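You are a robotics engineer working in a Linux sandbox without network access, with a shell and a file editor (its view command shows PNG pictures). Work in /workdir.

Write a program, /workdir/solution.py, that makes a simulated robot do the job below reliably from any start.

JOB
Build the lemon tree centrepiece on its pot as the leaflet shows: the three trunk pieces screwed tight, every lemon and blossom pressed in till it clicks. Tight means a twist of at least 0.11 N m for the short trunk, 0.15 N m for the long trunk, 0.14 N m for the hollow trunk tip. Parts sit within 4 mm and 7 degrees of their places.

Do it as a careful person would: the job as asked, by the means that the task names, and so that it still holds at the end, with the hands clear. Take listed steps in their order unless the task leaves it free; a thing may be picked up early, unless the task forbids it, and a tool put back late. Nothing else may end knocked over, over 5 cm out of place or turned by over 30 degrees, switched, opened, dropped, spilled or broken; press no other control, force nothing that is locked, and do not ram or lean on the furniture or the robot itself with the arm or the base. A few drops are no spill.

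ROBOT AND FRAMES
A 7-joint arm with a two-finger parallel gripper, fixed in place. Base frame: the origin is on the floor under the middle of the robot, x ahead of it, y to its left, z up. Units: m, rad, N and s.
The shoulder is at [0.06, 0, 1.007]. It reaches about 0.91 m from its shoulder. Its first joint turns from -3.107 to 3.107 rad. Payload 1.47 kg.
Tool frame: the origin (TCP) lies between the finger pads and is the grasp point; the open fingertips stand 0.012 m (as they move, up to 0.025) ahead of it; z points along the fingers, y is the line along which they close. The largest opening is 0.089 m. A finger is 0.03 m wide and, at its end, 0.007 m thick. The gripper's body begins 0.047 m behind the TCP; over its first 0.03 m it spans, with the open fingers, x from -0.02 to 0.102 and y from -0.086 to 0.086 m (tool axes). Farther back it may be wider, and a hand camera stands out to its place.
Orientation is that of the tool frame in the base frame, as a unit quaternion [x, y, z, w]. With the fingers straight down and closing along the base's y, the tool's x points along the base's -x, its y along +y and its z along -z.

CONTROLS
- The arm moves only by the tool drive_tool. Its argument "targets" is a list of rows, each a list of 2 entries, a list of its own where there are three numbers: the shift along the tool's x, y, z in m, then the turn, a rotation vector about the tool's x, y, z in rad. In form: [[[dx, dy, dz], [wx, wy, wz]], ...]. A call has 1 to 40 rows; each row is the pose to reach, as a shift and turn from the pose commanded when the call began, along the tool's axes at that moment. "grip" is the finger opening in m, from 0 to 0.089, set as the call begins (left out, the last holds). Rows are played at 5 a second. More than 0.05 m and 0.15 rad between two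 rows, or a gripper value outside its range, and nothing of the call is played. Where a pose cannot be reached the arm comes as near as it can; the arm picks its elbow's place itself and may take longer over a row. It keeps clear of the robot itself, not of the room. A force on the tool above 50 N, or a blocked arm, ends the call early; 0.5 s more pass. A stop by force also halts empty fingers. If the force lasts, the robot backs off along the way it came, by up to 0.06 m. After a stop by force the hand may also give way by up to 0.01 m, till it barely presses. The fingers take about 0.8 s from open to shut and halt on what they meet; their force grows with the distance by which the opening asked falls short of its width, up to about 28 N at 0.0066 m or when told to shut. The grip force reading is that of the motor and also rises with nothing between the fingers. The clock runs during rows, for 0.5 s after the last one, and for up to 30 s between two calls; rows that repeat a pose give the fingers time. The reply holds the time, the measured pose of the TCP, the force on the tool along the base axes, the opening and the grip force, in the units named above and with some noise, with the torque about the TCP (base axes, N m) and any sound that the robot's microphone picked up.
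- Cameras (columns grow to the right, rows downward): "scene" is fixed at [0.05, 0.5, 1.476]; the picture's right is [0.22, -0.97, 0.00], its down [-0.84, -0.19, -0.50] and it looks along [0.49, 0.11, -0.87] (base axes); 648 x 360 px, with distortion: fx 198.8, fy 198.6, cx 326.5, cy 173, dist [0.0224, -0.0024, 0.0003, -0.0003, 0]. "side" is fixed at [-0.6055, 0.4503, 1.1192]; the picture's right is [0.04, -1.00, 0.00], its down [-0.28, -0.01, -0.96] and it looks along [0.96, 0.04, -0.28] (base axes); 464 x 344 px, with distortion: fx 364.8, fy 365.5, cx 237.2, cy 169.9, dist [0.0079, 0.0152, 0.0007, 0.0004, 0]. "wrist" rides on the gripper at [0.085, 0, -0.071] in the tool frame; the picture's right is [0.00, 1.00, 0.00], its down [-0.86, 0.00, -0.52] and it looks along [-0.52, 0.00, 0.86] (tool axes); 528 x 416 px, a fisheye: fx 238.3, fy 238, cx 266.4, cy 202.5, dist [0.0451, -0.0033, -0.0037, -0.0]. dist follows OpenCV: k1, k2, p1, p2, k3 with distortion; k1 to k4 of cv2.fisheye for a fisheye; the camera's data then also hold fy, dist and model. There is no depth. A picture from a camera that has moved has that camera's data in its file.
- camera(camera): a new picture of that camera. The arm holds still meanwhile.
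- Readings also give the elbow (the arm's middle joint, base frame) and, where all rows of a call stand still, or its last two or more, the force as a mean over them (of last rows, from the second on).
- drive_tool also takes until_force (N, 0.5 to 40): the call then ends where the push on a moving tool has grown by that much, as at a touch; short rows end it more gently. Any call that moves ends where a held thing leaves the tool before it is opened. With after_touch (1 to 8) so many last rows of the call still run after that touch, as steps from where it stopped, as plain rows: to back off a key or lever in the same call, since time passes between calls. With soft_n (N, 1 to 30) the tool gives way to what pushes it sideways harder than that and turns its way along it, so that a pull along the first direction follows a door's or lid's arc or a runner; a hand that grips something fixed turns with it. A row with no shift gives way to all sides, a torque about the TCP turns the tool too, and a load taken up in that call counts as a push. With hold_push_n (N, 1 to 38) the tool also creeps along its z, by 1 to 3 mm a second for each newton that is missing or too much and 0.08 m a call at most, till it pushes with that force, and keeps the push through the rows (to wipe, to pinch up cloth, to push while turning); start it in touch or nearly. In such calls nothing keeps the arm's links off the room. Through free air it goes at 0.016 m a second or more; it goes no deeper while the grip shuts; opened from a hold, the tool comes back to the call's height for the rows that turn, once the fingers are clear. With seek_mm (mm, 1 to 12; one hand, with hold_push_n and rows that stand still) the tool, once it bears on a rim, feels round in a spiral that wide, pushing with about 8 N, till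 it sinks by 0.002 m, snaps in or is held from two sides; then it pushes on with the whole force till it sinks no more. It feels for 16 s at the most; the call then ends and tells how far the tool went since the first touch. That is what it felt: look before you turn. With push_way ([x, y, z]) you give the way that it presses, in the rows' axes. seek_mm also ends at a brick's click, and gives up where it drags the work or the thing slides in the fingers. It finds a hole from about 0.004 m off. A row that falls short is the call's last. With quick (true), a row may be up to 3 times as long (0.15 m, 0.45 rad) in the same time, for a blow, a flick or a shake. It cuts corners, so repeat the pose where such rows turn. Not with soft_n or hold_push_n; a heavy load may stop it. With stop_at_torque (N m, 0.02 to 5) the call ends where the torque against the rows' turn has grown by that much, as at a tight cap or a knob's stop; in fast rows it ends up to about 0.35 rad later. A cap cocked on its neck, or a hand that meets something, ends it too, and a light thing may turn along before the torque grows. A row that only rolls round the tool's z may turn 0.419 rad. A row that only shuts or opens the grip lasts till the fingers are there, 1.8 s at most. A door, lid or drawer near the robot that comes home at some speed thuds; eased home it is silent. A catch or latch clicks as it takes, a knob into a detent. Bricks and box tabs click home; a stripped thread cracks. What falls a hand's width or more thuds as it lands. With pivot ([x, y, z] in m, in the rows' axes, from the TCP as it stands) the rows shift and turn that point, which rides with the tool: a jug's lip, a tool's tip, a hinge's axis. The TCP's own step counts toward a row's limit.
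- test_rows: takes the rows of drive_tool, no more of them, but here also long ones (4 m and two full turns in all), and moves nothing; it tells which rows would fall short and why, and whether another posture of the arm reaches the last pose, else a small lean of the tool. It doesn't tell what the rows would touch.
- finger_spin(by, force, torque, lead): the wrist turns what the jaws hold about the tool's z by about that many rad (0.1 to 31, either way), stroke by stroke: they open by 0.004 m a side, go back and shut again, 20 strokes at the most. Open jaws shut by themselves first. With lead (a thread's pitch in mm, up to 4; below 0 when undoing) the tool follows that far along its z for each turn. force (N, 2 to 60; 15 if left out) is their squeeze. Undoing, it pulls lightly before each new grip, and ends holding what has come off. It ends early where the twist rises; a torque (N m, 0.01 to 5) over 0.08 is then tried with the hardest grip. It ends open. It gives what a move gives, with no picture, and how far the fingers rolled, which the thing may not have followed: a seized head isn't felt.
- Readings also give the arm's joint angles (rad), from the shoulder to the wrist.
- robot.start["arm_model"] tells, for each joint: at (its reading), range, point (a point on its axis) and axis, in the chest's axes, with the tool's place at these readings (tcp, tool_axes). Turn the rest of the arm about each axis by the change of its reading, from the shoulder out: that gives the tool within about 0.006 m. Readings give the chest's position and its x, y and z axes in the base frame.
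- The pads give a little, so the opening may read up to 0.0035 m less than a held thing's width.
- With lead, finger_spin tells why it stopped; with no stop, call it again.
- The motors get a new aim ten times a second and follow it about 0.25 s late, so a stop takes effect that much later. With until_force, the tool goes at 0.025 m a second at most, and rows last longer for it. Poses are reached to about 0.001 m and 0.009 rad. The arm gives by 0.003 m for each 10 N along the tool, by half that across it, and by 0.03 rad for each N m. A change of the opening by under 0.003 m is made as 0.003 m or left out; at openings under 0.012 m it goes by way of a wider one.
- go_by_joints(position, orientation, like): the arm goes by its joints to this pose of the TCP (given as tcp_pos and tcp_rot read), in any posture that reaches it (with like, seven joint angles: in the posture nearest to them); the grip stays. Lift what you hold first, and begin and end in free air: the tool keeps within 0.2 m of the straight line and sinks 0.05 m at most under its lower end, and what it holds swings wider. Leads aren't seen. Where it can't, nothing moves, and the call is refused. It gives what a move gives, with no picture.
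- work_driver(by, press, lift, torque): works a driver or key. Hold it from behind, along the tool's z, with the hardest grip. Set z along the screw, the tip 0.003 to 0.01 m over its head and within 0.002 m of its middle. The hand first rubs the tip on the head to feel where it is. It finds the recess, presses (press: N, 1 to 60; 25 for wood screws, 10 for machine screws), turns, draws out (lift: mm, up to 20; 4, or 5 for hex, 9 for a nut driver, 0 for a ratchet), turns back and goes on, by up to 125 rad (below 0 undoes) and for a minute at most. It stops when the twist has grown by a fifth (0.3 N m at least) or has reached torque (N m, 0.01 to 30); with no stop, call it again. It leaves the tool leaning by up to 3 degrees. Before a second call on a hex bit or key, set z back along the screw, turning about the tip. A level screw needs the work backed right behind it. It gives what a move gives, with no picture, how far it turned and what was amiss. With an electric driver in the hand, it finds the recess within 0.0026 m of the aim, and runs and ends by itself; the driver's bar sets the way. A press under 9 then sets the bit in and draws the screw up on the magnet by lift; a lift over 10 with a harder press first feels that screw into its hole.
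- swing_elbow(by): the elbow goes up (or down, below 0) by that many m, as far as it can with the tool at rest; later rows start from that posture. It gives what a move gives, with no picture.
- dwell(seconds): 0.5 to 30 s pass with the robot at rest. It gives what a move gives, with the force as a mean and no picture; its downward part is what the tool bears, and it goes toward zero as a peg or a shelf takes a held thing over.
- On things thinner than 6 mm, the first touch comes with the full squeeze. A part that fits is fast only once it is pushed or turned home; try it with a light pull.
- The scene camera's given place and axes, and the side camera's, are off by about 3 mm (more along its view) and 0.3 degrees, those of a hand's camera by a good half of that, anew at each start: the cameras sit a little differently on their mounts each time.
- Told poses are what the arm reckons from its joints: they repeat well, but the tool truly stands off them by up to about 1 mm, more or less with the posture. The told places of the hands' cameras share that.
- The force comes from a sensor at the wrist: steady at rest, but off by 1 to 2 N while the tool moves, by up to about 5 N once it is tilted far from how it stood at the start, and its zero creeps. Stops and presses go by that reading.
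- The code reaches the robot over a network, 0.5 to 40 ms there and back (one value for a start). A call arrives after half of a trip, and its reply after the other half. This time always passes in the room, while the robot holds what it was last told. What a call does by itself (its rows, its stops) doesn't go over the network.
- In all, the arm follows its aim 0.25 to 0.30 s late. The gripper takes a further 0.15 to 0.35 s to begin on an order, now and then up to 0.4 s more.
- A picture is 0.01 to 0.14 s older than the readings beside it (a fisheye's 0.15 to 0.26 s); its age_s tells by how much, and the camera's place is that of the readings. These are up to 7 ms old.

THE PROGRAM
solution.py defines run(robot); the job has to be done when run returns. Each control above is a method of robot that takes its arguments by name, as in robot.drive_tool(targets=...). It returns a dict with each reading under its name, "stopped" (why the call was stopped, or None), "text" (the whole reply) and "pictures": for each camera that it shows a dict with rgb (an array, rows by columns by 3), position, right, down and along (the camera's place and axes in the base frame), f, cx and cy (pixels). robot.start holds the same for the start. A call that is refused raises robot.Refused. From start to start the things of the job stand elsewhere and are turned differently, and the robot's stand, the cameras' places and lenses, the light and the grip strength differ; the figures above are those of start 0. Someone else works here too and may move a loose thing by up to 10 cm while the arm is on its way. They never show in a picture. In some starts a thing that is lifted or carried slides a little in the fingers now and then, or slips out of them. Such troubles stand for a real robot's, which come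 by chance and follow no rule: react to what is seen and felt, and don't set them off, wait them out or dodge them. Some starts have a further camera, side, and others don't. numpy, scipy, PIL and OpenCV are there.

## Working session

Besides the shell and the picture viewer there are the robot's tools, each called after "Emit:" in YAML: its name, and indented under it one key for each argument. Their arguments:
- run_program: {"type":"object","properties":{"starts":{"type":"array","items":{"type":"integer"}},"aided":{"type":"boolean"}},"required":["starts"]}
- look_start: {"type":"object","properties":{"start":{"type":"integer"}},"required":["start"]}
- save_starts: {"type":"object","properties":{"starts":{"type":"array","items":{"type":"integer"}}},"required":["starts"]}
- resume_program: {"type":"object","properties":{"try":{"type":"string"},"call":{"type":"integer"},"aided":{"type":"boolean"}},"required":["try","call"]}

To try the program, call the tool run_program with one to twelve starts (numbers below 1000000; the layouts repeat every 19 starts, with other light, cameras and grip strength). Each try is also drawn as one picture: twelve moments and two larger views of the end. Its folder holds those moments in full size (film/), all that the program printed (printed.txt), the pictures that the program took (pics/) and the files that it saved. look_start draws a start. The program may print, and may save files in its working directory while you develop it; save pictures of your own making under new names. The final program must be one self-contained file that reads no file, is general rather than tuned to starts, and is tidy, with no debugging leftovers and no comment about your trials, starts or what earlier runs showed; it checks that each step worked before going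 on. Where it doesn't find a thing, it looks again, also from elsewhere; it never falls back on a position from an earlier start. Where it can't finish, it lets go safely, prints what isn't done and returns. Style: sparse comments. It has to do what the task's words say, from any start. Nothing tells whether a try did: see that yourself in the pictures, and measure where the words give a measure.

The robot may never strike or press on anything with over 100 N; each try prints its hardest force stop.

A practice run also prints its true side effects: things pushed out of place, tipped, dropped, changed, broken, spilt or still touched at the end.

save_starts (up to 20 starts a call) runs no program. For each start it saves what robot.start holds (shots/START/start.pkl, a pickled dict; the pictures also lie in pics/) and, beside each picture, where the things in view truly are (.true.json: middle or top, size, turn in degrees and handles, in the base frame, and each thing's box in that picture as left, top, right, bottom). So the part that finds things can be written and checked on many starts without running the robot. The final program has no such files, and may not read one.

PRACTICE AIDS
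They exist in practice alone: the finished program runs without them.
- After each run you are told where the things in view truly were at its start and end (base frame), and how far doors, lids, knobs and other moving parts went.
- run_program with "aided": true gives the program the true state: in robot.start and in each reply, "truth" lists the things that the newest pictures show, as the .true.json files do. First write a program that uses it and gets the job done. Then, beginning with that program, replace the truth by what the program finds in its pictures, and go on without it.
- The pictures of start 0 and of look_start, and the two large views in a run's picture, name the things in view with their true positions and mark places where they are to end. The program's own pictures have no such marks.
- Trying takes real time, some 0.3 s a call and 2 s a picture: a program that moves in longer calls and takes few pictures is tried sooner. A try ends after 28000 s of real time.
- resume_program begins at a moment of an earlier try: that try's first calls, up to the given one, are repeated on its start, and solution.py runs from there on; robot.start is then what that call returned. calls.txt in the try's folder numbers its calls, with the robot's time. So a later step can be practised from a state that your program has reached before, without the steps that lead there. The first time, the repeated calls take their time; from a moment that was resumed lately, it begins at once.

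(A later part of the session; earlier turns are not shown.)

```bash
cd /workdir && ls && wc -l src/*.py mock.py devtail.py && cat mock.py
```

```text
build.sh
c1.py
cal0.npy
cam.py
devtail.py
dv.py
g1.py
g2.py
g3.py
kin.py
lg.sh
mkres.py
mock.py
pics
runs
shots
solution.py
src
start0
t1.py
t2.py
t3.py
tr.py
truth.py
v
vw.py
x1.py
x2.py
x3.py
x4.py
x5.py
x6.py
x7.py
xlib.py
  148 src/a_core.py
  102 src/b_view.py
  226 src/c_kit.py
  194 src/d_chart.py
   88 src/e_hand.py
  122 src/f_room.py
  166 src/g_build.py
   79 src/h_plan.py
  305 src/i_build.py
   60 mock.py
   78 devtail.py
 1568 total
"""Kinematic stand-in for the robot: tests planning and control flow without pictures."""
import sys,time,re,builtins
builtins.mm=lambda v:np.round(np.asarray(v)*1e3,1); builtins.versus=lambda *a:''
import dv
from dv import *
G=dv.__dict__
class Robot:
    class Refused(Exception): pass
    def __init__(s):
        s.p=np.array([.52,-.05,1.03]); s.R=orientation(np.pi-.2); s.w=.0888; s.F=0; s.tz=0; s.n=0; s.q=posture(s.p,s.R); s.looks=0
        s.start=s.read(); s.start['pictures']={'wrist':dict(right=s.R[:,1],down=s.R[:,0],along=-s.R[:,2],position=s.p)}
    def read(s,text='',stopped=None,**k):
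        s.n+=1; q=posture(s.p,s.R); s.q=s.q if q is None else q
        return {'tcp_pos':s.p.copy(),'tcp_rot':Rotation.from_matrix(s.R).as_quat(),'width':s.w,'force':[0,0,s.F],'ft_torque':[0,0,s.tz],'joint angles':s.q,'text':text,'stopped':stopped,**k}
    def go_by_joints(s,position,orientation,like): s.p=np.array(position); s.R=Rotation.from_quat(orientation).as_matrix(); s.F=0; return s.read()
    def dwell(s,seconds): return s.read()
    def finger_spin(s,**k): s.p[2]-=.005; return s.read(stopped='x',**{'fingers rolled':25})
    def drive_tool(s,targets,grip=None,**k):
        d,w=map(np.array,targets[-1]); s.p=s.p+s.R@d; s.R=s.R@rot(w); text=''
        s.tz=.3 if abs(w[2])>.02 and s.w<.001 else 0
        if grip is not None: s.w=grip if grip>0 or B.held is None else B.held.kind.width
        s.F=0
        if B.held is not None and s.floor is not None:
            s.F=max(0,(s.floor-(s.p+s.R@B.held.base)[2])*1800)
            if s.F>8 and B.held.kind not in TRUNKS+WREATHS: text='heard: snap'
        return s.read(text)
    floor=None
def trial(scene,verbose=False):
    global B
    pot,leaf,front,table,trays,parts=scene
    robot=Robot(); B=Builder(robot); log=[]
    G['note']=lambda *a: log.append(' '.join(map(str,a))) if a[0]=='plan' else None
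    def look(): robot.looks+=1; return V()
    class V:
        def __init__(s): s.tcp,s.tool,s.eye,s.round_fingers=robot.p,robot.R,robot.p,None
        def past(s,a): return s
        limited_to=past
    B.hand.look=look; G['fit']=lambda g,*a,**k:Part(g.kind,g.base,g.turn,.8); G['is_gone']=lambda *a:False
    B.find_pot=lambda:None; B.calibrate_on=lambda p:None; B.survey=lambda:None
    B.built=[Part(POT,pot)]; B.front=front; B.table=table; B.fixed=np.r_[leaflet_points(leaf,front),fence_points(table),trays]; B.loose=[copy(p) for p in parts]
    ap=B.approach
    def approach(seat,spin): robot.floor=None; ap(seat,spin); robot.floor=seat.place.base[2]+THREAD*(seat.kind in TRUNKS and seat.entry>0)
    B.approach=approach; lg=B.let_go
    def let_go(z): lg(z); robot.floor=None
    B.let_go=let_go; t=time.time()
    try: B.build(); res='ok'
    except Trouble as e: res='FAIL %s at %d'%(e,len(B.built))
    short=' '.join('%s%s/%s%s'%(l.split()[1][:2],*re.search(r'score (\S+) tilt (\S+)',l).groups(),'*' if l.endswith('entry 0.0') else '') for l in log)
    print(res,'calls',robot.n,'looks',robot.looks,'%.0fs'%(time.time()-t),short if verbose or res!='ok' else re.findall(r'\S+\*',short),flush=True)
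def scene_of(run,rng=(40,66)):
    d=glob.glob('/workdir/runs/*'+run)[-1]; f='/tmp/scene_%s.pkl'%os.path.basename(d)
    if not os.path.exists(f):
        G['note']=lambda *a:None
        pot=np.array(re.search(r'mount .*\] \[(.*)\]',open(d+'/log.txt').read()).group(1).split(),float)
        vs=list(loadrun(d,rng).values()); ch=Chart([v.past([Part(POT,pot)]) for v in vs],pot,.72,.003); T=ch.table_top()
        leaf,front=Chart(vs,pot,.7,.005).leaflet(heading(pot))
        pickle.dump((pot,leaf,front,T,ch.trays(ch.within(T)),[(p.kind.name,p.base,p.turn) for p in identify(ch,ch.within(T),KIT)]),open(f,'wb'))
    s=pickle.load(open(f,'rb')); return (*s[:5],[Part(KINDS[n],b,t) for n,b,t in s[5]])
if __name__=='__main__':
    for run in sys.argv[1:]: print(run,end=' '); trial(scene_of(run),True)
```

```bash
cd /workdir && cat src/a_core.py src/b_view.py src/c_kit.py
```

```text
"""Builds the lemon tree centrepiece, guided by the wrist camera and the force sensor."""
from copy import copy
from dataclasses import dataclass, field
from itertools import combinations, product

import cv2
import numpy as np
from scipy import ndimage
from scipy.optimize import least_squares
from scipy.spatial.distance import cdist
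from scipy.spatial.transform import Rotation

UP = np.array([0.0, 0.0, 1.0])


class Trouble(Exception):
    """A step did not work."""


class Refusal(Trouble):
    """The robot would not make a move."""


# ---------------------------------------------------------------- geometry

def rot(vector):
    return cv2.Rodrigues(np.asarray(vector, float))[0]


def rotvec(matrix):
    return Rotation.from_matrix(matrix).as_rotvec()


def unit(v):
    return v / (np.linalg.norm(v, axis=-1, keepdims=True) + 1e-12)


def wrap(angle, period=2 * np.pi):
    return (angle + period / 2) % period - period / 2


def level(angle):
    """The horizontal unit vector, or vectors, with this bearing."""
    angle = np.asarray(angle, float)
    return np.stack([np.cos(angle), np.sin(angle), 0 * angle], -1)


def bearing(v):
    return np.arctan2(v[..., 1], v[..., 0])


def apart(a, b):
    return np.sqrt((a[..., 0] - b[..., 0]) ** 2 + (a[..., 1] - b[..., 1]) ** 2)


def between(a, b):
    return np.arccos(np.clip(a @ b, -1, 1))


def swing(a, b):
    """The smallest rotation that takes direction a to direction b."""
    return rot(unit(np.cross(a, b)) * between(a, b))


def ramp(x, low, high):
    return np.clip((x - low) / (high - low), 0, 1)


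# ---------------------------------------------------------------- the robot's shape

SHOULDER = np.array([0.06, 0.0, 1.007])
JOINT_AXES = np.array([[0, 0, 1.0], [0, 1, 0]] * 3 + [[0, 0, 1]])
JOINT_POINTS = SHOULDER + [[0, 0, 0], [0, 0, 0], [0, 0, 0.293], [0.0525, 0, 0.293],
                           [-0.025, 0, 0.6355], [-0.025, 0, 0.6355], [-0.101, 0, 0.7325]]
UPRIGHT_TCP = SHOULDER + [-0.101, 0, 0.8825]
JOINT_LOW = np.array([-3.0, -0.58, -3.0, 0.62, -3.0, -1.55, -2.97])
JOINT_HIGH = np.array([3.0, 1.95, 3.0, 3.1, 3.0, 3.0, 2.97])
LENS = np.array([0.085, 0.0, -0.071])
SIGHT = np.array([-0.516, 0.0, 0.857])
WIDEST = 0.089


def heading(p):
    return bearing(p - SHOULDER)


def orientation(yaw, tilt=0.0):
    """Fingers down with the camera on the side 'yaw'; a positive tilt raises the camera."""
    return rot([0, 0, yaw]) @ np.diag([1.0, -1.0, -1.0]) @ rot([0, tilt, 0])


def forward(q):
    turn, shift, points, axes = np.eye(3), np.zeros(3), [], []
    for axis, point, angle in zip(JOINT_AXES, JOINT_POINTS, q):
        points.append(turn @ point + shift)
        axes.append(turn @ axis)
        step = rot(axis * angle)
        shift = turn @ (point - step @ point) + shift
        turn = turn @ step
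    return turn @ UPRIGHT_TCP + shift, turn * [-1, -1, 1], np.array(points), np.array(axes)


def posture(p, R):
    """Joint angles that reach a pose with the elbow up, or None."""
    if np.linalg.norm(p - 0.247 * R[:, 2] - SHOULDER) > 0.725:
        return None
    h = heading(p - 0.247 * R[:, 2])
    q = np.array([h, 0.3, 0, 1.7, 0, 1.1, wrap(h - np.arctan2(R[0, 1], -R[1, 1]))])
    for _ in range(30):
        tcp, turn, points, axes = forward(q)
        error = np.r_[p - tcp, 0.3 * rotvec(R @ turn.T)]
        if np.linalg.norm(error) < 1e-4:
            q[[4, 6]] = wrap(q[[4, 6]])
            return q if np.all((q > JOINT_LOW) & (q < JOINT_HIGH)) else None
        J = np.vstack([np.cross(axes, tcp - points).T, 0.3 * axes.T])
        J[:, 2] = 0
        step = J.T @ np.linalg.solve(J @ J.T + 1e-5 * np.eye(6), error)
        q = q + step * min(1.0, 0.5 / np.abs(step).max())
        q[3] = max(q[3], 0.5)
    return None


def fingertip(width):
    """How far the fingertips stand ahead of the TCP: they swing on links as they close."""
    return np.sqrt(0.055 ** 2 - (width / 2 - 0.009) ** 2) - 0.030


def finger_boxes(width):
    """The finger on the side of +y, as boxes (x, y and z ranges) in the tool frame."""
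    w, tip = width / 2, fingertip(width)
    knuckle = np.arcsin((w - 0.009) / 0.055) + 0.42
    return [((-0.015, 0.015), (w, w + 0.008), (tip - 0.008, tip)),
            ((-0.015, 0.015), (w, w + 0.014), (tip - 0.024, tip - 0.008)),
            ((-0.015, 0.015), (w, w + 0.021), (tip - 0.038, tip - 0.024)),
            ((-0.0175, 0.0175), (w + 0.002, w + 0.021), (-0.075, tip - 0.038)),
            ((-0.01, 0.01), (w + 0.002, w + 0.033), (-0.075, tip - 0.044)),
            ((-0.009, 0.009), (0.03, 0.035 + 0.056 * np.sin(knuckle)), (-0.091, 0.056 * np.cos(knuckle) - 0.085))]


PALM = ((-0.02, 0.022), (-0.056, 0.056), (-0.077, -0.047))
CAMERA_BOX = ((0.02, 0.102), (-0.05, 0.05), (-0.11, -0.047))
WRIST_BOX = ((-0.04, 0.04), (-0.055, 0.055), (-0.25, -0.077))


def box_surface(box, step):
    ticks = [np.linspace(a, b, int(np.ceil((b - a) / step)) + 1) for a, b in box]
    points = np.stack(np.meshgrid(*ticks, indexing="ij"), -1).reshape(-1, 3)
    return points[np.isclose(points[..., None], np.array(box)).any((1, 2))]


# ---------------------------------------------------------------- pictures

TABLE_TINT = np.array([1.0, 0.83, 0.57])


def table_colour(views, tint, tolerances):
    """The colour of the table top in these pictures, or None where little of it shows."""
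    pixels = np.concatenate([v.rgb[::3, ::3][v.usable[::3, ::3]] for v in views]) + 1
    pixels = pixels[(pixels[:, 0] > 80) & (pixels[:, 0] < 250)]
    hue = np.log(pixels[:, 1:] / pixels[:, :1])
    for spread in tolerances:
        alike = pixels[(np.abs(hue - np.log(tint[1:])) < [spread, 2 * spread]).all(1)]
        if len(alike) < 400:
            return None
        tint = np.median(alike / alike[:, :1], 0)
    return tint * np.median(alike[:, 0])


class View:
    """A wrist picture with its geometry and its maps of the kit's colours."""

    def __init__(self, picture, tcp, tool, width, mount, tint):
        self.rgb = picture["rgb"].astype(np.float32)
        self.focal = np.array([picture["f"], picture["fy"]])
        self.centre = np.array([picture["cx"], picture["cy"]])
        self.dist = np.r_[np.asarray(picture["dist"])[::-1], 1.0]
        self.tcp, self.tool = tcp, tool
        self.remount(mount)
        rows, cols = np.indices(self.rgb.shape[:2])
        self.usable = np.hypot(cols - self.centre[0], rows - self.centre[1]) < 1.14 * self.focal[0]
        self.round_fingers = self.usable = self.free_of([tcp + box_surface(PALM, 0.02) @ tool.T])
        self.usable = self.free_of([tcp + box_surface(box, 0.02) * [1, side, 1] @ tool.T
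                                    for box in finger_boxes(width) for side in (-1, 1)])
        self.classify(tint)

    def remount(self, mount):
        """mount: the camera's place and its rotation vector in the tool frame."""
        self.eye, self.axes = self.tcp + self.tool @ mount[:3], self.tool @ rot(mount[3:])
        return self

    def project(self, points):
        p = (points - self.eye) @ self.axes
        off_axis = np.hypot(p[..., 0], p[..., 1]) + 1e-12
        angle = np.minimum(np.arctan2(off_axis, p[..., 2]), 1.6)
        scale = angle * np.polyval(self.dist, angle ** 2) / off_axis
        return self.centre + self.focal * p[..., :2] * scale[..., None]

    def ray(self, pixels):
        p = (pixels - self.centre) / self.focal
        radius = np.linalg.norm(p, axis=-1, keepdims=True)
        angle = radius
        for _ in range(5):
            angle = radius / np.polyval(self.dist, angle ** 2)
        return np.concatenate([np.sin(angle) * unit(p), np.cos(angle)], -1) @ self.axes.T

    def on_plane(self, pixels, z):
        ray = self.ray(pixels)
        return self.eye + ray * (z - self.eye[2]) / np.minimum(ray[..., 2:], -1e-3)

    def free_of(self, bodies):
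        """The usable pixels that none of these convex bodies covers."""
        mask = self.usable.astype(np.uint8)
        for points in bodies:
            cv2.fillConvexPoly(mask, cv2.convexHull(self.project(points).round().astype(np.int32)), 0)
        return cv2.erode(mask, np.ones((3, 3), np.uint8)) > 0

    def limited_to(self, usable):
        view = copy(self)
        view.usable, view.maps = usable, dict(self.maps, usable=usable.astype(np.float32))
        return view

    def past(self, parts):
        """This view without what these parts cover."""
        return self.limited_to(self.free_of([p.base + s @ p.turn.T for p in parts for s in p.kind.skins]))

    def classify(self, tint):
        rgb = cv2.GaussianBlur(self.rgb, (0, 0), 0.6)
        table = table_colour([self], tint, [0.04])
        self.light = 170.0 if table is None else table[0]
        n = rgb / (tint * self.light).astype(np.float32) + 0.02
        bright = n[..., :2].mean(-1)
        green, blue = np.log(n[..., 1] / n[..., 0]), np.log(n[..., 2] / n[..., 1])
        # Where the red channel is at its limit, yellow and beige look greener than they are.
        green -= ramp(rgb[..., 0], 235, 253) * np.clip(green, 0, 0.2)
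        self.maps = {
            "yellow": ramp(-blue, 0.35, 0.7) * ramp(-green, -0.24, -0.14) * ramp(bright, 0.22, 0.34),
            "green": ramp(green, 0.17, 0.29) * ramp(-blue, -0.42, -0.28) * ramp(-bright, -1.2, -0.95),
            "white": ramp(blue, 0.1, 0.22) * ramp(bright, 0.55, 0.8) * ramp(green, -0.02, 0.04),
            "brown": ramp(-green, 0.025, 0.085) * ramp(-bright, -0.85, -0.65) * ramp(blue, -0.5, -0.3),
            "orange": ramp(-blue, 0.15, 0.35) * ramp(-green, -0.1, -0.03) * ramp(bright, 0.2, 0.3),
            "dark": ramp(-bright, -0.15, -0.08),
            "table": ramp(-abs(green), -0.08, -0.05) * ramp(-abs(blue), -0.22, -0.13) * ramp(bright, 0.4, 0.55)}
        self.maps["usable"] = self.usable.astype(np.float32)

    def sample(self, image, pixels):
        """Values of a map, given by name or as an array, at these pixels."""
        image = self.maps[image] if isinstance(image, str) else image
        grid = pixels.reshape(-1, pixels.shape[-2] if pixels.ndim > 2 else 1, 2).astype(np.float32)
        values = cv2.remap(image, grid, None, cv2.INTER_LINEAR)
        return values.reshape(pixels.shape[:-1] + image.shape[2:])


# ---------------------------------------------------------------- the kit

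TABLE = 0.74
TRAY = 0.018
STEM = 0.012
DECK = 0.016
HUB = 0.03
STUD = 0.046
SOCKET = 0.013
THREAD = 0.005
PITCH = 0.00125


@dataclass(eq=False)
class Shape:
    """A convex solid of revolution, or a flat disc, of one colour."""
    colour: str
    profile: list
    offset: tuple = (0.0, 0.0, 0.0)

    def __post_init__(self):
        ring = level(np.linspace(0, 2 * np.pi, 48, endpoint=False))
        self.points = np.concatenate([r * ring + h * UP for r, h in self.profile]) + self.offset


def skin(profile, step=0.004):
    """Points all over a solid of revolution."""
    profile = np.array([(0, profile[0][1])] + profile + [(0, profile[-1][1])])
    arc = np.r_[0, np.cumsum(np.linalg.norm(np.diff(profile, axis=0), axis=1))]
    marks = np.r_[np.arange(0, arc[-1], step), arc[1], arc[-2]]
    return np.concatenate([r * level(np.linspace(0, 2 * np.pi, int(7 * r / step) + 1, endpoint=False)) + h * UP
                           for r, h in zip(*(np.interp(marks, arc, c) for c in profile.T))])


@dataclass(eq=False)
class Kind:
    """shapes: what shows in a picture; solids: the profiles of what takes up room;
    rests: the height of its foot and the slope of its axis, for each way that it may lie."""
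    name: str
    shapes: list
    solids: list
    width: float = 0.0
    grip_height: float = 0.0
    grip_depth: float = 0.0
    period: float = 0.0
    rests: tuple = ()

    def __post_init__(self):
        self.body = max(self.shapes, key=lambda shape: np.ptp(shape.points, axis=0).prod())
        self.skins = [skin(profile) for profile in self.solids]
        self.points = np.concatenate(self.skins)
        self.radius, self.height = self.points[:, 0].max(), self.points[:, 2].max()


@dataclass(eq=False)
class Part:
    kind: Kind
    base: np.ndarray
    turn: np.ndarray = field(default_factory=lambda: np.eye(3))
    match: float = 0.0
    fast: bool = False

    @property
    def axis(self):
        return self.turn[:, 2]

    @property
    def upright(self):
        return self.axis[2] > 0.95

    @property
    def points(self):
        return self.base + self.kind.points @ self.turn.T

    def at(self, height):
        return self.base + height * self.axis

    def carried(self, p, R):
        """This part, given in a frame, as it stands when that frame has the pose p, R."""
        return Part(self.kind, p + R @ self.base, R @ self.turn, self.match)

    def seen_from(self, p, R):
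        return self.carried(-R.T @ p, R.T)


def rod(radius, low, high):
    return [(radius, low), (radius, high)]


def sockets(radius, count, first=0.0):
    return [radius * level(first + 2 * np.pi * i / count) + DECK * UP for i in range(count)]


def trunk(name, radius, length, grip_height, grip_depth, stud=True):
    body, rest = rod(radius, 0, length), rod(0.004, length, length + STUD)
    top = Shape("white", rest) if stud else Shape("dark", [(0.0045, length)])
    slope = (0.004 - radius) / STUD
    rests = [(radius, 0)] + [(radius - slope * length, slope)] * (stud and length < STUD)
    return Kind(name, [Shape("brown", body), top], [body] + [rest] * stud, 2 * radius, grip_height, grip_depth,
                rests=rests)


def wreath(name, radius, yellow, white):
    hub = rod(0.0155, DECK, HUB)
    shapes = [Shape("yellow", [(0.0093, 0)], s) for s in yellow] + [Shape("white", [(0.0072, 0)], s) for s in white]
    return Kind(name, shapes + [Shape("brown", hub)], [rod(radius, 0, DECK), hub], 0.031, 0.025, 0.006,
                2 * np.pi / len(yellow))


def lemon(name, leaves, grip_depth):
    slope = np.linspace(-1.4, 1.4, 21)
    body, stem = list(zip(0.0235 * np.cos(slope) ** 0.94, 0.044 + 0.029 * np.sin(slope))), rod(0.00425, 0, 0.016)
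    return Kind(name, [Shape("yellow", body), Shape("green", stem)], [body, stem] + leaves, 0.047, 0.044, grip_depth,
                rests=[(0.0235, 0)])


LOWER_SOCKETS, BLOSSOM_SOCKETS, UPPER_SOCKETS = sockets(0.063, 4), sockets(0.07, 4, np.pi / 4), sockets(0.0445, 3)
POT = Kind("pot", [Shape("green", [(0.0616, 0.0687)])], [rod(0.071, 0, 0.071), rod(0.004, 0.07, 0.086)])
SHORT_TRUNK = trunk("short trunk", 0.014, 0.032, 0.022, 0.01)
LONG_TRUNK = trunk("long trunk", 0.0125, 0.06, 0.051, 0.011)
TRUNK_TIP = trunk("trunk tip", 0.011, 0.046, 0.032, 0.013, stud=False)
LARGE_WREATH = wreath("large wreath", 0.088, LOWER_SOCKETS, BLOSSOM_SOCKETS)
SMALL_WREATH = wreath("small wreath", 0.06, UPPER_SOCKETS, [])
LEMON = lemon("lemon", [], 0.018)
LEAFY_LEMON = lemon("leafy lemon", [rod(0.024, 0.07, 0.095)], 0.012)
BLOSSOM = Kind("blossom", [Shape("green", rod(0.0028, 0, STEM)), Shape("green", rod(0.00625, STEM, 0.036)),
                           Shape("orange", rod(0.0035, 0.046, 0.052))],
               [rod(0.007, 0, 0.04), [(0.009, 0.04), (0.017, 0.047), (0.017, 0.052)]], 0.031, 0.046, 0.01,
               rests=[(0.003, 0.25)])
TRUNKS, WREATHS, LEMONS = (SHORT_TRUNK, LONG_TRUNK, TRUNK_TIP), (LARGE_WREATH, SMALL_WREATH), (LEMON, LEAFY_LEMON)


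def resting(axis):
    """The turn of a part that lies with this axis: its y stays level."""
    return rot(bearing(axis) * UP) @ rot([0, between(axis, UP), 0])


def outline(view, shape, base, turn):
    """Points on a shape's outline in a view, in the part's frame, with their outward normals in the picture."""
    pixels = view.project(base + shape.points @ turn.T)
    hull = cv2.convexHull(pixels.astype(np.float32), returnPoints=False)[:, 0]
    hull = np.r_[hull, hull[0]]
    edges = np.diff(pixels[hull], axis=0)
    arc = np.r_[0, np.cumsum(np.linalg.norm(edges, axis=1))]
    marks = np.linspace(0, arc[-1], int(np.clip(arc[-1] / 2.5, 8, 120)), endpoint=False)
    points = np.stack([np.interp(marks, arc, c) for c in shape.points[hull].T], -1)
    return points, unit(edges[np.searchsorted(arc, marks, "right") - 1] @ [[0, -1], [1, 0]])


def find_edges(view, colour, pixels, normals, reach):
    """How far along each normal the colour ends, and how clearly."""
    steps = np.arange(-reach - 2, reach + 2.1, 0.5)
    line = pixels[:, None] + steps[:, None] * normals[:, None]
    inside, rgb = view.sample(colour, line), view.sample(view.rgb, line)
    ends = inside[:, :-8] * (1 - inside[:, 8:]) * view.sample("usable", line[:, 4:-4])
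    contrast = np.linalg.norm(rgb[:, 6:-2] - rgb[:, 2:-6], axis=-1)
    rows = np.arange(len(pixels))
    best = np.clip((ends * contrast).argmax(1), 1, ends.shape[1] - 2)
    left, middle, right = (contrast[rows, best + i] for i in (-1, 0, 1))
    shift = np.clip(0.5 * (right - left) / np.maximum(2 * middle - left - right, 1e-3), -1, 1)
    return steps[4 + best] + 0.5 * shift, ends[rows, best] * ramp(middle, 4, 15)


def trace(part, view, reach):
    """The part's outline in a view: its points, their normals, the edges found there and their weights."""
    found = []
    for shape in part.kind.shapes:
        points, normals = outline(view, shape, part.base, part.turn)
        pixels = view.project(part.base + points @ part.turn.T)
        gaps, weights = find_edges(view, shape.colour, pixels, normals, reach)
        shown = view.sample("usable", pixels) > 0.5
        found.append([a[shown] for a in (points, normals, pixels + gaps[:, None] * normals, weights)])
    return [np.concatenate(a) for a in zip(*found)]


def fit(guess, views, spread, frame=np.eye(3), reaches=(7, 4, 2.5, 2)):
    """The pose near a guess that suits the outlines best. spread: the doubt in shift and turn, in frame's axes."""
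    spread = np.r_[spread, 0.3] + 1e-9

    def posed(x):
        x = x * spread
        return Part(guess.kind, guess.base + frame @ x[:3], rot(frame @ x[3:6]) @ guess.turn)

    def misses(x):
        part = posed(x)
        return np.concatenate([((v.project(part.base + points @ part.turn.T) - edges) * normals).sum(1)
                               for v, (points, normals, edges, _) in zip(views, traces)]) + x[6] * spread[6]

    x = np.zeros(7)
    for reach in reaches:
        traces = [trace(posed(x), v, reach) for v in views]
        clear = np.concatenate([t[3] for t in traces])
        miss = misses(x)
        J = np.stack([(misses(x + step) - miss) / 0.01 for step in 0.01 * np.eye(7)], 1)
        for scale in reach * np.array([0.6, 0.4, 0.25, 0.25]):
            weights = clear / (1 + (miss / scale) ** 2) ** 2
            step = -np.linalg.solve((J.T * weights) @ J + np.eye(7), J.T @ (weights * miss) + x)
            x, miss = x + step, miss + J @ step
    part = posed(x)
    part.match = (clear * (np.abs(miss) < 1)).sum() / (len(clear) + 5)
    return part


def is_gone(part, view):
    """Whether the view shows the bare table, or a tray, where the part's body should be."""
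    shape = Shape("green", rod(0.06, 0, DECK)) if part.kind in WREATHS else part.kind.body
    middle = shape.points.mean(0)
    pixels = view.project(part.base + (middle + 0.6 * (shape.points - middle)) @ part.turn.T)
    usable, own, table, tray = (view.sample(name, pixels).mean() for name in ("usable", shape.colour, "table", "brown"))
    return usable > 0.8 and own < 0.1 and table + tray > 0.8


def calibrate(pot, views, mount):
    """The camera's mount and the pot's place that together explain the pot's outline in all views."""
    def misses(x):
        seen = [((v.remount(x[:6]).project(x[6:] + points) - edges) * normals).sum(1) * clear
                for v, (points, normals, edges, clear) in zip(views, traces)]
        return np.concatenate(seen + [(x[:6] - mount) / 0.01])

    x = np.r_[mount, pot.base]
    for reach in (10, 6, 3, 2, 2):
        traces = [trace(Part(POT, x[6:]), v.remount(x[:6]), reach) for v in views]
        x = least_squares(misses, x, loss="cauchy", f_scale=reach / 5, x_scale=1e-3).x
    return x[:6], Part(POT, x[6:])
```

```bash
cd /workdir && cat src/d_chart.py src/e_hand.py src/f_room.py
```

```text
# ---------------------------------------------------------------- finding things

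class Chart:
    """What several views agree on, in level slices over a patch of the table."""

    def __init__(self, views, centre, half_size, step=0.004):
        self.views, self.step, self.slices, self.layers = views, step, {}, {}
        ticks = np.arange(-half_size, half_size + step / 2, step)
        self.grid = np.stack(np.meshgrid(centre[0] + ticks, centre[1] + ticks, [0.0]), -1)[:, :, 0]

    def layer(self, colour, z):
        """The share of the views that see this colour toward each point at height z."""
        if (colour, z) in self.layers:
            return self.layers[colour, z]
        if z not in self.slices:
            points = self.grid + z * UP
            pixels = [v.project(points).astype(np.float32) for v in self.views]
            weights = [v.sample("usable", p) * np.float32(0.3 / np.linalg.norm(points - v.eye, axis=-1)) ** 2
                       for v, p in zip(self.views, pixels)]
            total = sum(weights) + 0.1
            self.slices[z] = pixels, [w / total for w in weights]
        self.layers[colour, z] = sum(w * v.sample(colour, p) for v, p, w in zip(self.views, *self.slices[z]))
        return self.layers[colour, z]

    def share(self, colour, height, region, turn=0.0):
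        """The mean of a slice over a region round each point; region(along, across) or an outer radius or two radii."""
        ticks = self.step * np.arange(-int(0.25 / self.step), int(0.25 / self.step) + 1)
        x, y = np.meshgrid(ticks, ticks)
        if callable(region):
            kernel = region(x * np.cos(turn) + y * np.sin(turn), y * np.cos(turn) - x * np.sin(turn))
        else:
            inner, outer = region if isinstance(region, tuple) else (0, region)
            kernel = (np.hypot(x, y) >= inner) & (np.hypot(x, y) <= outer)
        used = np.maximum(abs(x), abs(y)) <= np.maximum(abs(x), abs(y))[kernel].max()
        kernel = kernel[np.ix_(used.any(1), used.any(0))]
        return np.clip(cv2.filter2D(self.layer(colour, TABLE + height), -1, kernel / kernel.sum()), 0, 1)

    def peaks(self, score, least, gap, count=12):
        score = score.copy()
        for _ in range(count):
            index = np.unravel_index(score.argmax(), score.shape)
            if score[index] < least:
                return
            yield self.grid[index] + TABLE * UP, score[index]
            score[apart(self.grid, self.grid[index]) < gap] = 0

    def standing(self, kind):
        """How much each point looks like the foot of an upright part of this kind."""
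        share = self.share
        if kind is POT:
            return np.sqrt(share("green", 0.069, 0.055) * share("white", 0.069, (0.063, 0.07)))
        if kind in WREATHS:
            r = kind.radius
            return (share("green", 0.012, (r - 0.014, r - 0.004)) * share("brown", 0.024, 0.012)
                    * (1 - share("green", 0.012, (r + 0.012, r + 0.024))))
        if kind in LEMONS:
            return share("yellow", 0.044, 0.02) * np.sqrt(1 - share("yellow", 0.044, (0.028, 0.04)))
        if kind is BLOSSOM:
            return np.cbrt(share("white", 0.049, (0.005, 0.012)) * share("green", 0.022, 0.004)
                           * share("orange", 0.049, 0.002)) * (1 - share("white", 0.049, (0.021, 0.03))) * (
                               1 - share("green", 0.016, (0.018, 0.03)))
        r, length = kind.solids[0][1]
        body = np.sqrt(share("brown", 0.008, r - 0.002) * share("brown", length - 0.006, r - 0.002))
        return body * (1 - share("brown", length - 0.006, (r + 0.005, r + 0.014))) * (
            1 - share("green", 0.016, (0.022, 0.034)))

    def table_top(self):
        """The corners of the table top."""
        bare = cv2.morphologyEx((self.layer("table", TABLE) > 0.6).astype(np.uint8), cv2.MORPH_OPEN, np.ones((3, 3)))
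        labels, _ = ndimage.label(bare)
        sizes = np.bincount(labels.ravel())
        large = (labels > 0) & (sizes[labels] > 0.15 * sizes[1:].max(initial=0))
        if not large.any():
            raise Trouble("the table was not found")
        return cv2.boxPoints(cv2.minAreaRect(self.grid[large][:, :2].astype(np.float32)))

    def within(self, corners):
        mask = np.zeros(self.grid.shape[:2], np.uint8)
        return cv2.fillConvexPoly(mask, ((corners - self.grid[0, 0, :2]) / self.step).round().astype(np.int32), 1)

    def leaflet(self, ahead):
        """The middle of the leaflet's foot, and the way that it leans."""
        def best(turn):
            score = (self.share("white", 0.008, lambda a, b: (abs(a - 0.015) < 0.012) & (abs(b) < 0.21), turn)
                     * self.share("table", 0, lambda a, b: (abs(a + 0.015) < 0.012) & (abs(b) < 0.21), turn))
            foot, value = next(self.peaks(score, 0, 1))
            return value, turn, foot

        _, turn, _ = max(map(best, ahead + np.arange(-1.3, 1.31, 0.1)))
        value, turn, foot = max(map(best, turn + np.arange(-0.06, 0.07, 0.02)))
        note("leaflet", foot, turn, value)  # DEV
        return foot, turn

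    def trays(self, table):
        wood = self.layer("brown", TABLE + TRAY) + 0.5 * self.layer("yellow", TABLE + TRAY) > 0.45
        wood = wood.astype(np.uint8) * table
        size = int(0.07 / self.step)
        wood = cv2.morphologyEx(wood, cv2.MORPH_OPEN, cv2.getStructuringElement(cv2.MORPH_ELLIPSE, (size, size)))
        wood = cv2.dilate(wood, np.ones((9, 9))) * (self.layer("table", TABLE + TRAY) < 0.7)
        return self.grid[::2, ::2][wood[::2, ::2] > 0] + (TABLE + TRAY) * UP

    def upright(self, kind, area):
        """Upright parts of this kind that the views suggest, with how well their outlines match."""
        score = self.standing(kind) * area
        for foot, value in self.peaks(score, 0.22, 0.035, 3 if kind in WREATHS else 12):
            part = Part(kind, foot)
            if kind in WREATHS:
                part = turned_to_match(part, self.views)
            spread = [0.004, 0.004, 0.003 if kind in LEMONS else 0.001, 0, 0, 0.1 * bool(kind.period)]
            part = fit(part, self.views, spread, reaches=(4, 2.5, 2))
            part.match = np.sqrt(part.match * value)
            yield part

    def lying(self, kind, height, slope, turn):
        """How much each point looks like the foot of a part that lies with this bearing."""
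        score, shapes = 1.0, [s for s in kind.shapes if len(s.profile) > 1]
        for shape in shapes:
            radii, along = np.array(shape.profile).T
            z = round(height + along.mean() * np.sin(slope), 3)

            def within(margin):
                return lambda a, b: ((abs(a - along.mean()) <= np.ptp(along) / 2 + margin)
                                     & (abs(b) <= np.interp(a, along, radii) + margin))

            if shape is kind.body:
                score *= self.share(shape.colour, z, within(0), turn) * (1 - self.share(
                    shape.colour, z, lambda a, b: within(0.014)(a, b) & ~within(0.005)(a, b), turn))
            else:
                score *= 0.4 + 0.6 * np.sqrt(self.share(shape.colour, z, within(0.001), turn))
        return score

    def toppled(self, kind, area):
        """Lying parts of this kind that the views suggest, with how well their outlines match."""
        for floor, (height, slope) in product((0, TRAY), kind.rests):
            turns = np.arange(0, 2 * np.pi, np.pi / 12)
            scores = np.array([self.lying(kind, floor + height, slope, turn) for turn in turns]) * area
            for foot, value in self.peaks(scores.max(0), 0.18, 0.025, 6):
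                turn = turns[scores.reshape(len(turns), -1)[:, apart(self.grid, foot).argmin()].argmax()]
                part = Part(kind, foot + (floor + height) * UP, resting(level(turn) * np.cos(slope) + np.sin(slope) * UP))
                part = fit(part, self.views, [0.004, 0.004, 0.002, 0.1, 0.1, 0.15], reaches=(4, 2.5, 2))
                yield Part(kind, part.base, resting(part.axis), np.sqrt(part.match * value))


def turned_to_match(part, views):
    """A wreath turned so that its yellow sockets lie where the views show them."""
    angles = np.arange(0, part.kind.period, 0.02)
    spots = [s.offset for s in part.kind.shapes if s.colour == "yellow"]
    points = np.array([part.base + spots @ (part.turn @ rot(a * UP)).T for a in angles])
    votes = sum(v.sample(cv2.blur(v.maps["yellow"] * v.usable, (9, 9)), v.project(points)).sum(1) for v in views)
    votes = ndimage.gaussian_filter1d(votes, 5, mode="wrap")
    return Part(part.kind, part.base, part.turn @ rot(wrap(angles[votes.argmax()], part.kind.period) * UP))


def leafiness(part, views):
    tuft = part.base + skin(rod(0.012, 0.076, 0.088)) @ part.turn.T
    seen = [(v.sample("usable", v.project(tuft)), v.sample("green", v.project(tuft))) for v in views]
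    return sum((usable * green).sum() for usable, green in seen) / (sum(usable.sum() for usable, _ in seen) + 1)


def identify(chart, area, wanted):
    """The parts in a chart that best account for the wanted kinds."""
    def middle(part):
        return part.at(part.kind.grip_height)

    def ranked(parts, least):
        kept = []
        for part in sorted(parts, key=lambda p: -p.match):
            if part.match > least and all(apart(middle(part), middle(p)) > 2 * part.kind.radius - 0.01 for p in kept):
                kept.append(part)
        return kept

    def best(kind, count, least, sure):
        parts = ranked(chart.upright(kind, area), least) if count else []
        certain = [p for p in parts if p.match > sure]
        if len(certain) < count and kind is LEMON:
            rest = area * np.all([area] + [apart(chart.grid, p.base) > 0.04 for p in certain], axis=0)
            parts = ranked(parts + list(chart.toppled(kind, rest)), least)
        return parts

    count = wanted.count(LEMON) + wanted.count(LEAFY_LEMON)
    found = best(LEMON, count, 0.42, 0.6)[:count]
    if found: note("leaves", np.round([leafiness(p, chart.views) for p in found], 2))  # DEV
    leafy = max(found, key=lambda p: leafiness(p, chart.views), default=None)
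    if leafy and (len(found) == count or leafiness(leafy, chart.views) > 0.15):
        leafy.kind = LEAFY_LEMON
    found += best(BLOSSOM, wanted.count(BLOSSOM), 0.17, 0.2)[:wanted.count(BLOSSOM)]
    for kind in WREATHS:
        found += best(kind, wanted.count(kind), 0.35, 0.35)[:1]
    choices = [best(kind, 1, 0.35, 0.58)[:4] + [None] for kind in TRUNKS if kind in wanted]
    sets = [[p for p in parts if p] for parts in product(*choices)]
    sets = [s for s in sets if all(apart(middle(a), middle(b)) > 0.02 for a, b in combinations(s, 2))]
    return found + max(sets, key=lambda s: sum(p.match for p in s))


# ---------------------------------------------------------------- the hand

STILL = [[0.0] * 3] * 2


class Hand:
    """The robot's controls in base coordinates."""

    def __init__(self, robot):
        self.robot, self.reading = robot, robot.start
        lens = robot.start["pictures"]["wrist"]
        axes = np.array([lens["right"], lens["down"], lens["along"]]).T
        self.mount = np.r_[(lens["position"] - self.p) @ self.R, rotvec(self.R.T @ axes)]
        self.tint, self.clicks = TABLE_TINT, 0

    @property
    def p(self):
        return np.array(self.reading["tcp_pos"])

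    @property
    def R(self):
        return Rotation.from_quat(self.reading["tcp_rot"]).as_matrix()

    @property
    def width(self):
        return self.reading["width"]

    @property
    def force(self):
        return np.array(self.reading.get("mean force", self.reading["force"]))

    @property
    def twist(self):
        return self.reading["ft_torque"][2]

    @property
    def joints(self):
        return np.array(self.reading["joint angles"])

    def call(self, control, **arguments):
        try:
            self.reading = getattr(self.robot, control)(**arguments)
        except self.robot.Refused as refusal:
            raise Refusal(f"{control} was refused: {refusal}")
        self.clicks += any(line.startswith("heard") and "snap" in line for line in self.reading["text"].splitlines())
        return self.reading["stopped"]

    def jump(self, p, R):
        q = posture(p, R)
        if q is None:
            raise Refusal("a pose is out of reach")
        if self.call("go_by_joints", position=p.tolist(), orientation=Rotation.from_matrix(R).as_quat().tolist(),
                     like=q.tolist()):
            raise Trouble("the arm was stopped on its way")

    def shift(self, shift, turn=np.zeros(3), step=0.03, rest=0, **options):
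        """Moves in a straight line; tells whether something stopped it."""
        count = min(int(max(np.linalg.norm(shift) / step, np.linalg.norm(turn) / 0.12)) + 1, 40 - rest)
        rows = [[(shift @ self.R * i / count).tolist(), (turn @ self.R * i / count).tolist()]
                for i in range(1, count + 1)]
        return self.call("drive_tool", targets=rows + rows[-1:] * rest, **options)

    def go(self, p, R=None, **options):
        return self.shift(p - self.p, turn=np.zeros(3) if R is None else rotvec(R @ self.R.T), **options)

    def slide(self, shift, step=0.03):
        if self.shift(shift, step=step):
            raise Trouble("the hand was stopped on its way")

    def steer(self, point, target, tolerance=0.00035):
        """Brings a point, given in the tool frame, to a target. Small steps overshoot, so they are cut short."""
        for _ in range(4):
            error = target - self.p - self.R @ point
            size = np.linalg.norm(error)
            if size < tolerance:
                return
            if self.shift(error * (1 if size > 0.002 else 0.55), step=0.012, rest=2, until_force=6):
                raise Trouble("the hand met something")

    def grip(self, width):
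        self.call("drive_tool", targets=[STILL], grip=float(min(width, WIDEST)))

    def look(self):
        self.call("dwell", seconds=0.8)
        picture = self.robot.camera(camera="wrist")["pictures"]["wrist"]
        return View(picture, self.p, self.R, self.width, self.mount, self.tint)


# ---------------------------------------------------------------- room to move

def leaflet_points(foot, turn):
    along, up = np.meshgrid(np.arange(-0.22, 0.221, 0.01), np.arange(0, 0.311, 0.01))
    edge = foot + along.reshape(-1, 1) * level(turn + np.pi / 2)
    up = up.reshape(-1, 1)
    return np.r_[edge + up * (np.sin(0.5) * level(turn) + np.cos(0.5) * UP), edge + (0.19 - 0.14 * up) * level(turn)
                 + up * np.cos(0.5) * UP]


def fence_points(corners):
    """A wall round the far sides of the table, for whatever stands beyond them."""
    middle, points = corners.mean(0), []
    for a, b in zip(corners, np.roll(corners, 1, 0)):
        outward = unit((a + b) / 2 - middle)
        if outward @ unit(SHOULDER[:2] - middle) < 0.6:
            points += [[*p, z] for p in np.linspace(a, b, 50) + 0.06 * outward for z in np.arange(TABLE, 1.0, 0.025)]
    return np.array(points)


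def box_gap(coordinates, boxes):
    boxes = np.array(boxes)
    outside = np.maximum(boxes[..., :1] - coordinates, coordinates - boxes[..., 1:]).clip(0)
    return np.sqrt((outside ** 2).sum(1).min(initial=1.0))


def clearance(cloud, p, R, width, held=None, floor=TABLE):
    """The least distance from the hand, and what it holds, to a level floor and to these points."""
    boxes = finger_boxes(width) + [PALM, CAMERA_BOX, WRIST_BOX]
    x, y, z = local = R.T @ (cloud - p).T
    x, y, z = local = local[:, (abs(x - 0.01) < 0.13) & (abs(y) < 0.125) & (abs(z + 0.07) < 0.21)]
    ends = np.array(boxes) * R[2, :, None]
    lowest = min(ends.min(2).sum(1).min(), (ends * [[1], [-1], [1]]).min(2).sum(1).min())
    gap = min(p[2] + lowest - floor, box_gap(np.array([x, abs(y), z]), boxes))
    if held is not None:
        x, y, z = held.turn.T @ (local - held.base[:, None])
        gap = min(gap, held.carried(p, R).points[:, 2].min() - floor,
                  box_gap(np.array([np.hypot(x, y), z]), [((0, held.kind.radius), (0, held.kind.height))]))
    return gap


def forearm_clearance(cloud, q):
    joints = forward(q)[2]
    spine = np.r_[np.linspace(joints[3], joints[4], 10), joints[6:]]
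    return cdist(cloud[cloud[:, 2] > spine[:, 2].min() - 0.1], spine).min(initial=1.0) - 0.06


def in_hand(kind, tilt, depth):
    """The pose in the tool frame of a part that is gripped with this tilt, so far behind the fingertips."""
    turn = orientation(0, tilt).T
    # A wreath's low hub leaves room only for the lower corner of tilted pads.
    aside = -0.01 * np.clip(tilt / 0.3, -1, 1) if kind in WREATHS else 0.0
    contact = np.array([aside, 0, fingertip(kind.width) - depth])
    return Part(kind, contact - kind.grip_height * turn[:, 2], turn)


def tool_pose(part, held):
    """Where the tool is when the part that it holds has this pose."""
    R = part.turn @ held.turn.T
    return part.base - R @ held.base, R


def spun(part, angle):
    return Part(part.kind, part.base, part.turn @ rot(angle * UP), part.match)


def ease(cloud, part, held, width, rises):
    """How freely the hand can come straight down on a part, or with it: 0 or less where it cannot."""
    p, R = tool_pose(part, held)
    near, gap = cloud[apart(cloud, p - 0.08 * R[:, 2]) < 0.15 + 0.15 * np.hypot(*R[:2, 2])], 1.0
    for rise in rises:
        gap = min(gap, clearance(near, p + rise * UP, R, width))
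        if gap < 0.0025:
            return gap - 0.0025
    q = posture(p, R)
    if q is None or posture(p + max(rises) * UP, R) is None or forearm_clearance(cloud, q) < 0.005:
        return -1.0
    awkward = 0.1 * abs(q[6]) / np.pi + 0.3 * ramp(abs(q[6]), 2.5, 3) + 0.5 * ramp(-abs(q[5]), -0.5, 0)
    return (min(gap / 0.01, 1) + 0.3 * min(gap / 0.03, 1)) * (1 - 0.7 * awkward)


def route(cloud, q0, p, R, width, held):
    """A way from joint angles q0 to a pose, as the places between which the arm swings; it goes straight up to
    the first and straight down from the second. None where there is no such way."""
    p0, R0 = forward(q0)[:2]

    def gap(q, floor):
        return min(clearance(cloud, *forward(q)[:2], width, held, floor), forearm_clearance(cloud, q))

    def raised(p, R, z):
        if z <= p[2]:
            return p, posture(p, R)
        for share in np.arange(0, 0.25, 0.015):
            top = np.r_[p[:2], z] + share * np.sign(0.45 - apart(p, SHOULDER)) * level(heading(p))
            q = posture(top, R)
            if q is not None:
                return top, q
        return p, None

    def straight(low, high, R):
        gaps = [clearance(cloud, point, R, width, held) for point in np.linspace(low, high, 12)]
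        return min(gaps) >= min(0.002, gaps[0] - 0.001)

    def swings(a, b):
        count = int(np.abs(a - b)[:6].max() / 0.04 + abs(a - b)[6] / 0.15) + 3
        ends = np.array([forward(a)[0], forward(b)[0]])
        # A long swing passes over the height of any loose part, wherever that may stand by now.
        floor = TABLE + 0.09 * (apart(*ends) > 0.12)
        for q in np.linspace(a, b, count):
            if gap(q, floor) < min(0.025, 0.01 + 0.15 * np.linalg.norm(forward(q)[0] - ends, axis=1).min()):
                return False
        return True

    if posture(p, R) is None or clearance(cloud, p, R, width, held) < 0.001:
        return None
    for z in np.arange(min(p0[2], p[2]), 1.25, 0.02):
        (start, a), (end, b) = raised(p0, R0, z) if z > p0[2] else (p0, q0), raised(p, R, z)
        if a is not None and b is not None and swings(a, b) and straight(p0, start, R0) and straight(p, end, R):
            return start, end
    return None
```

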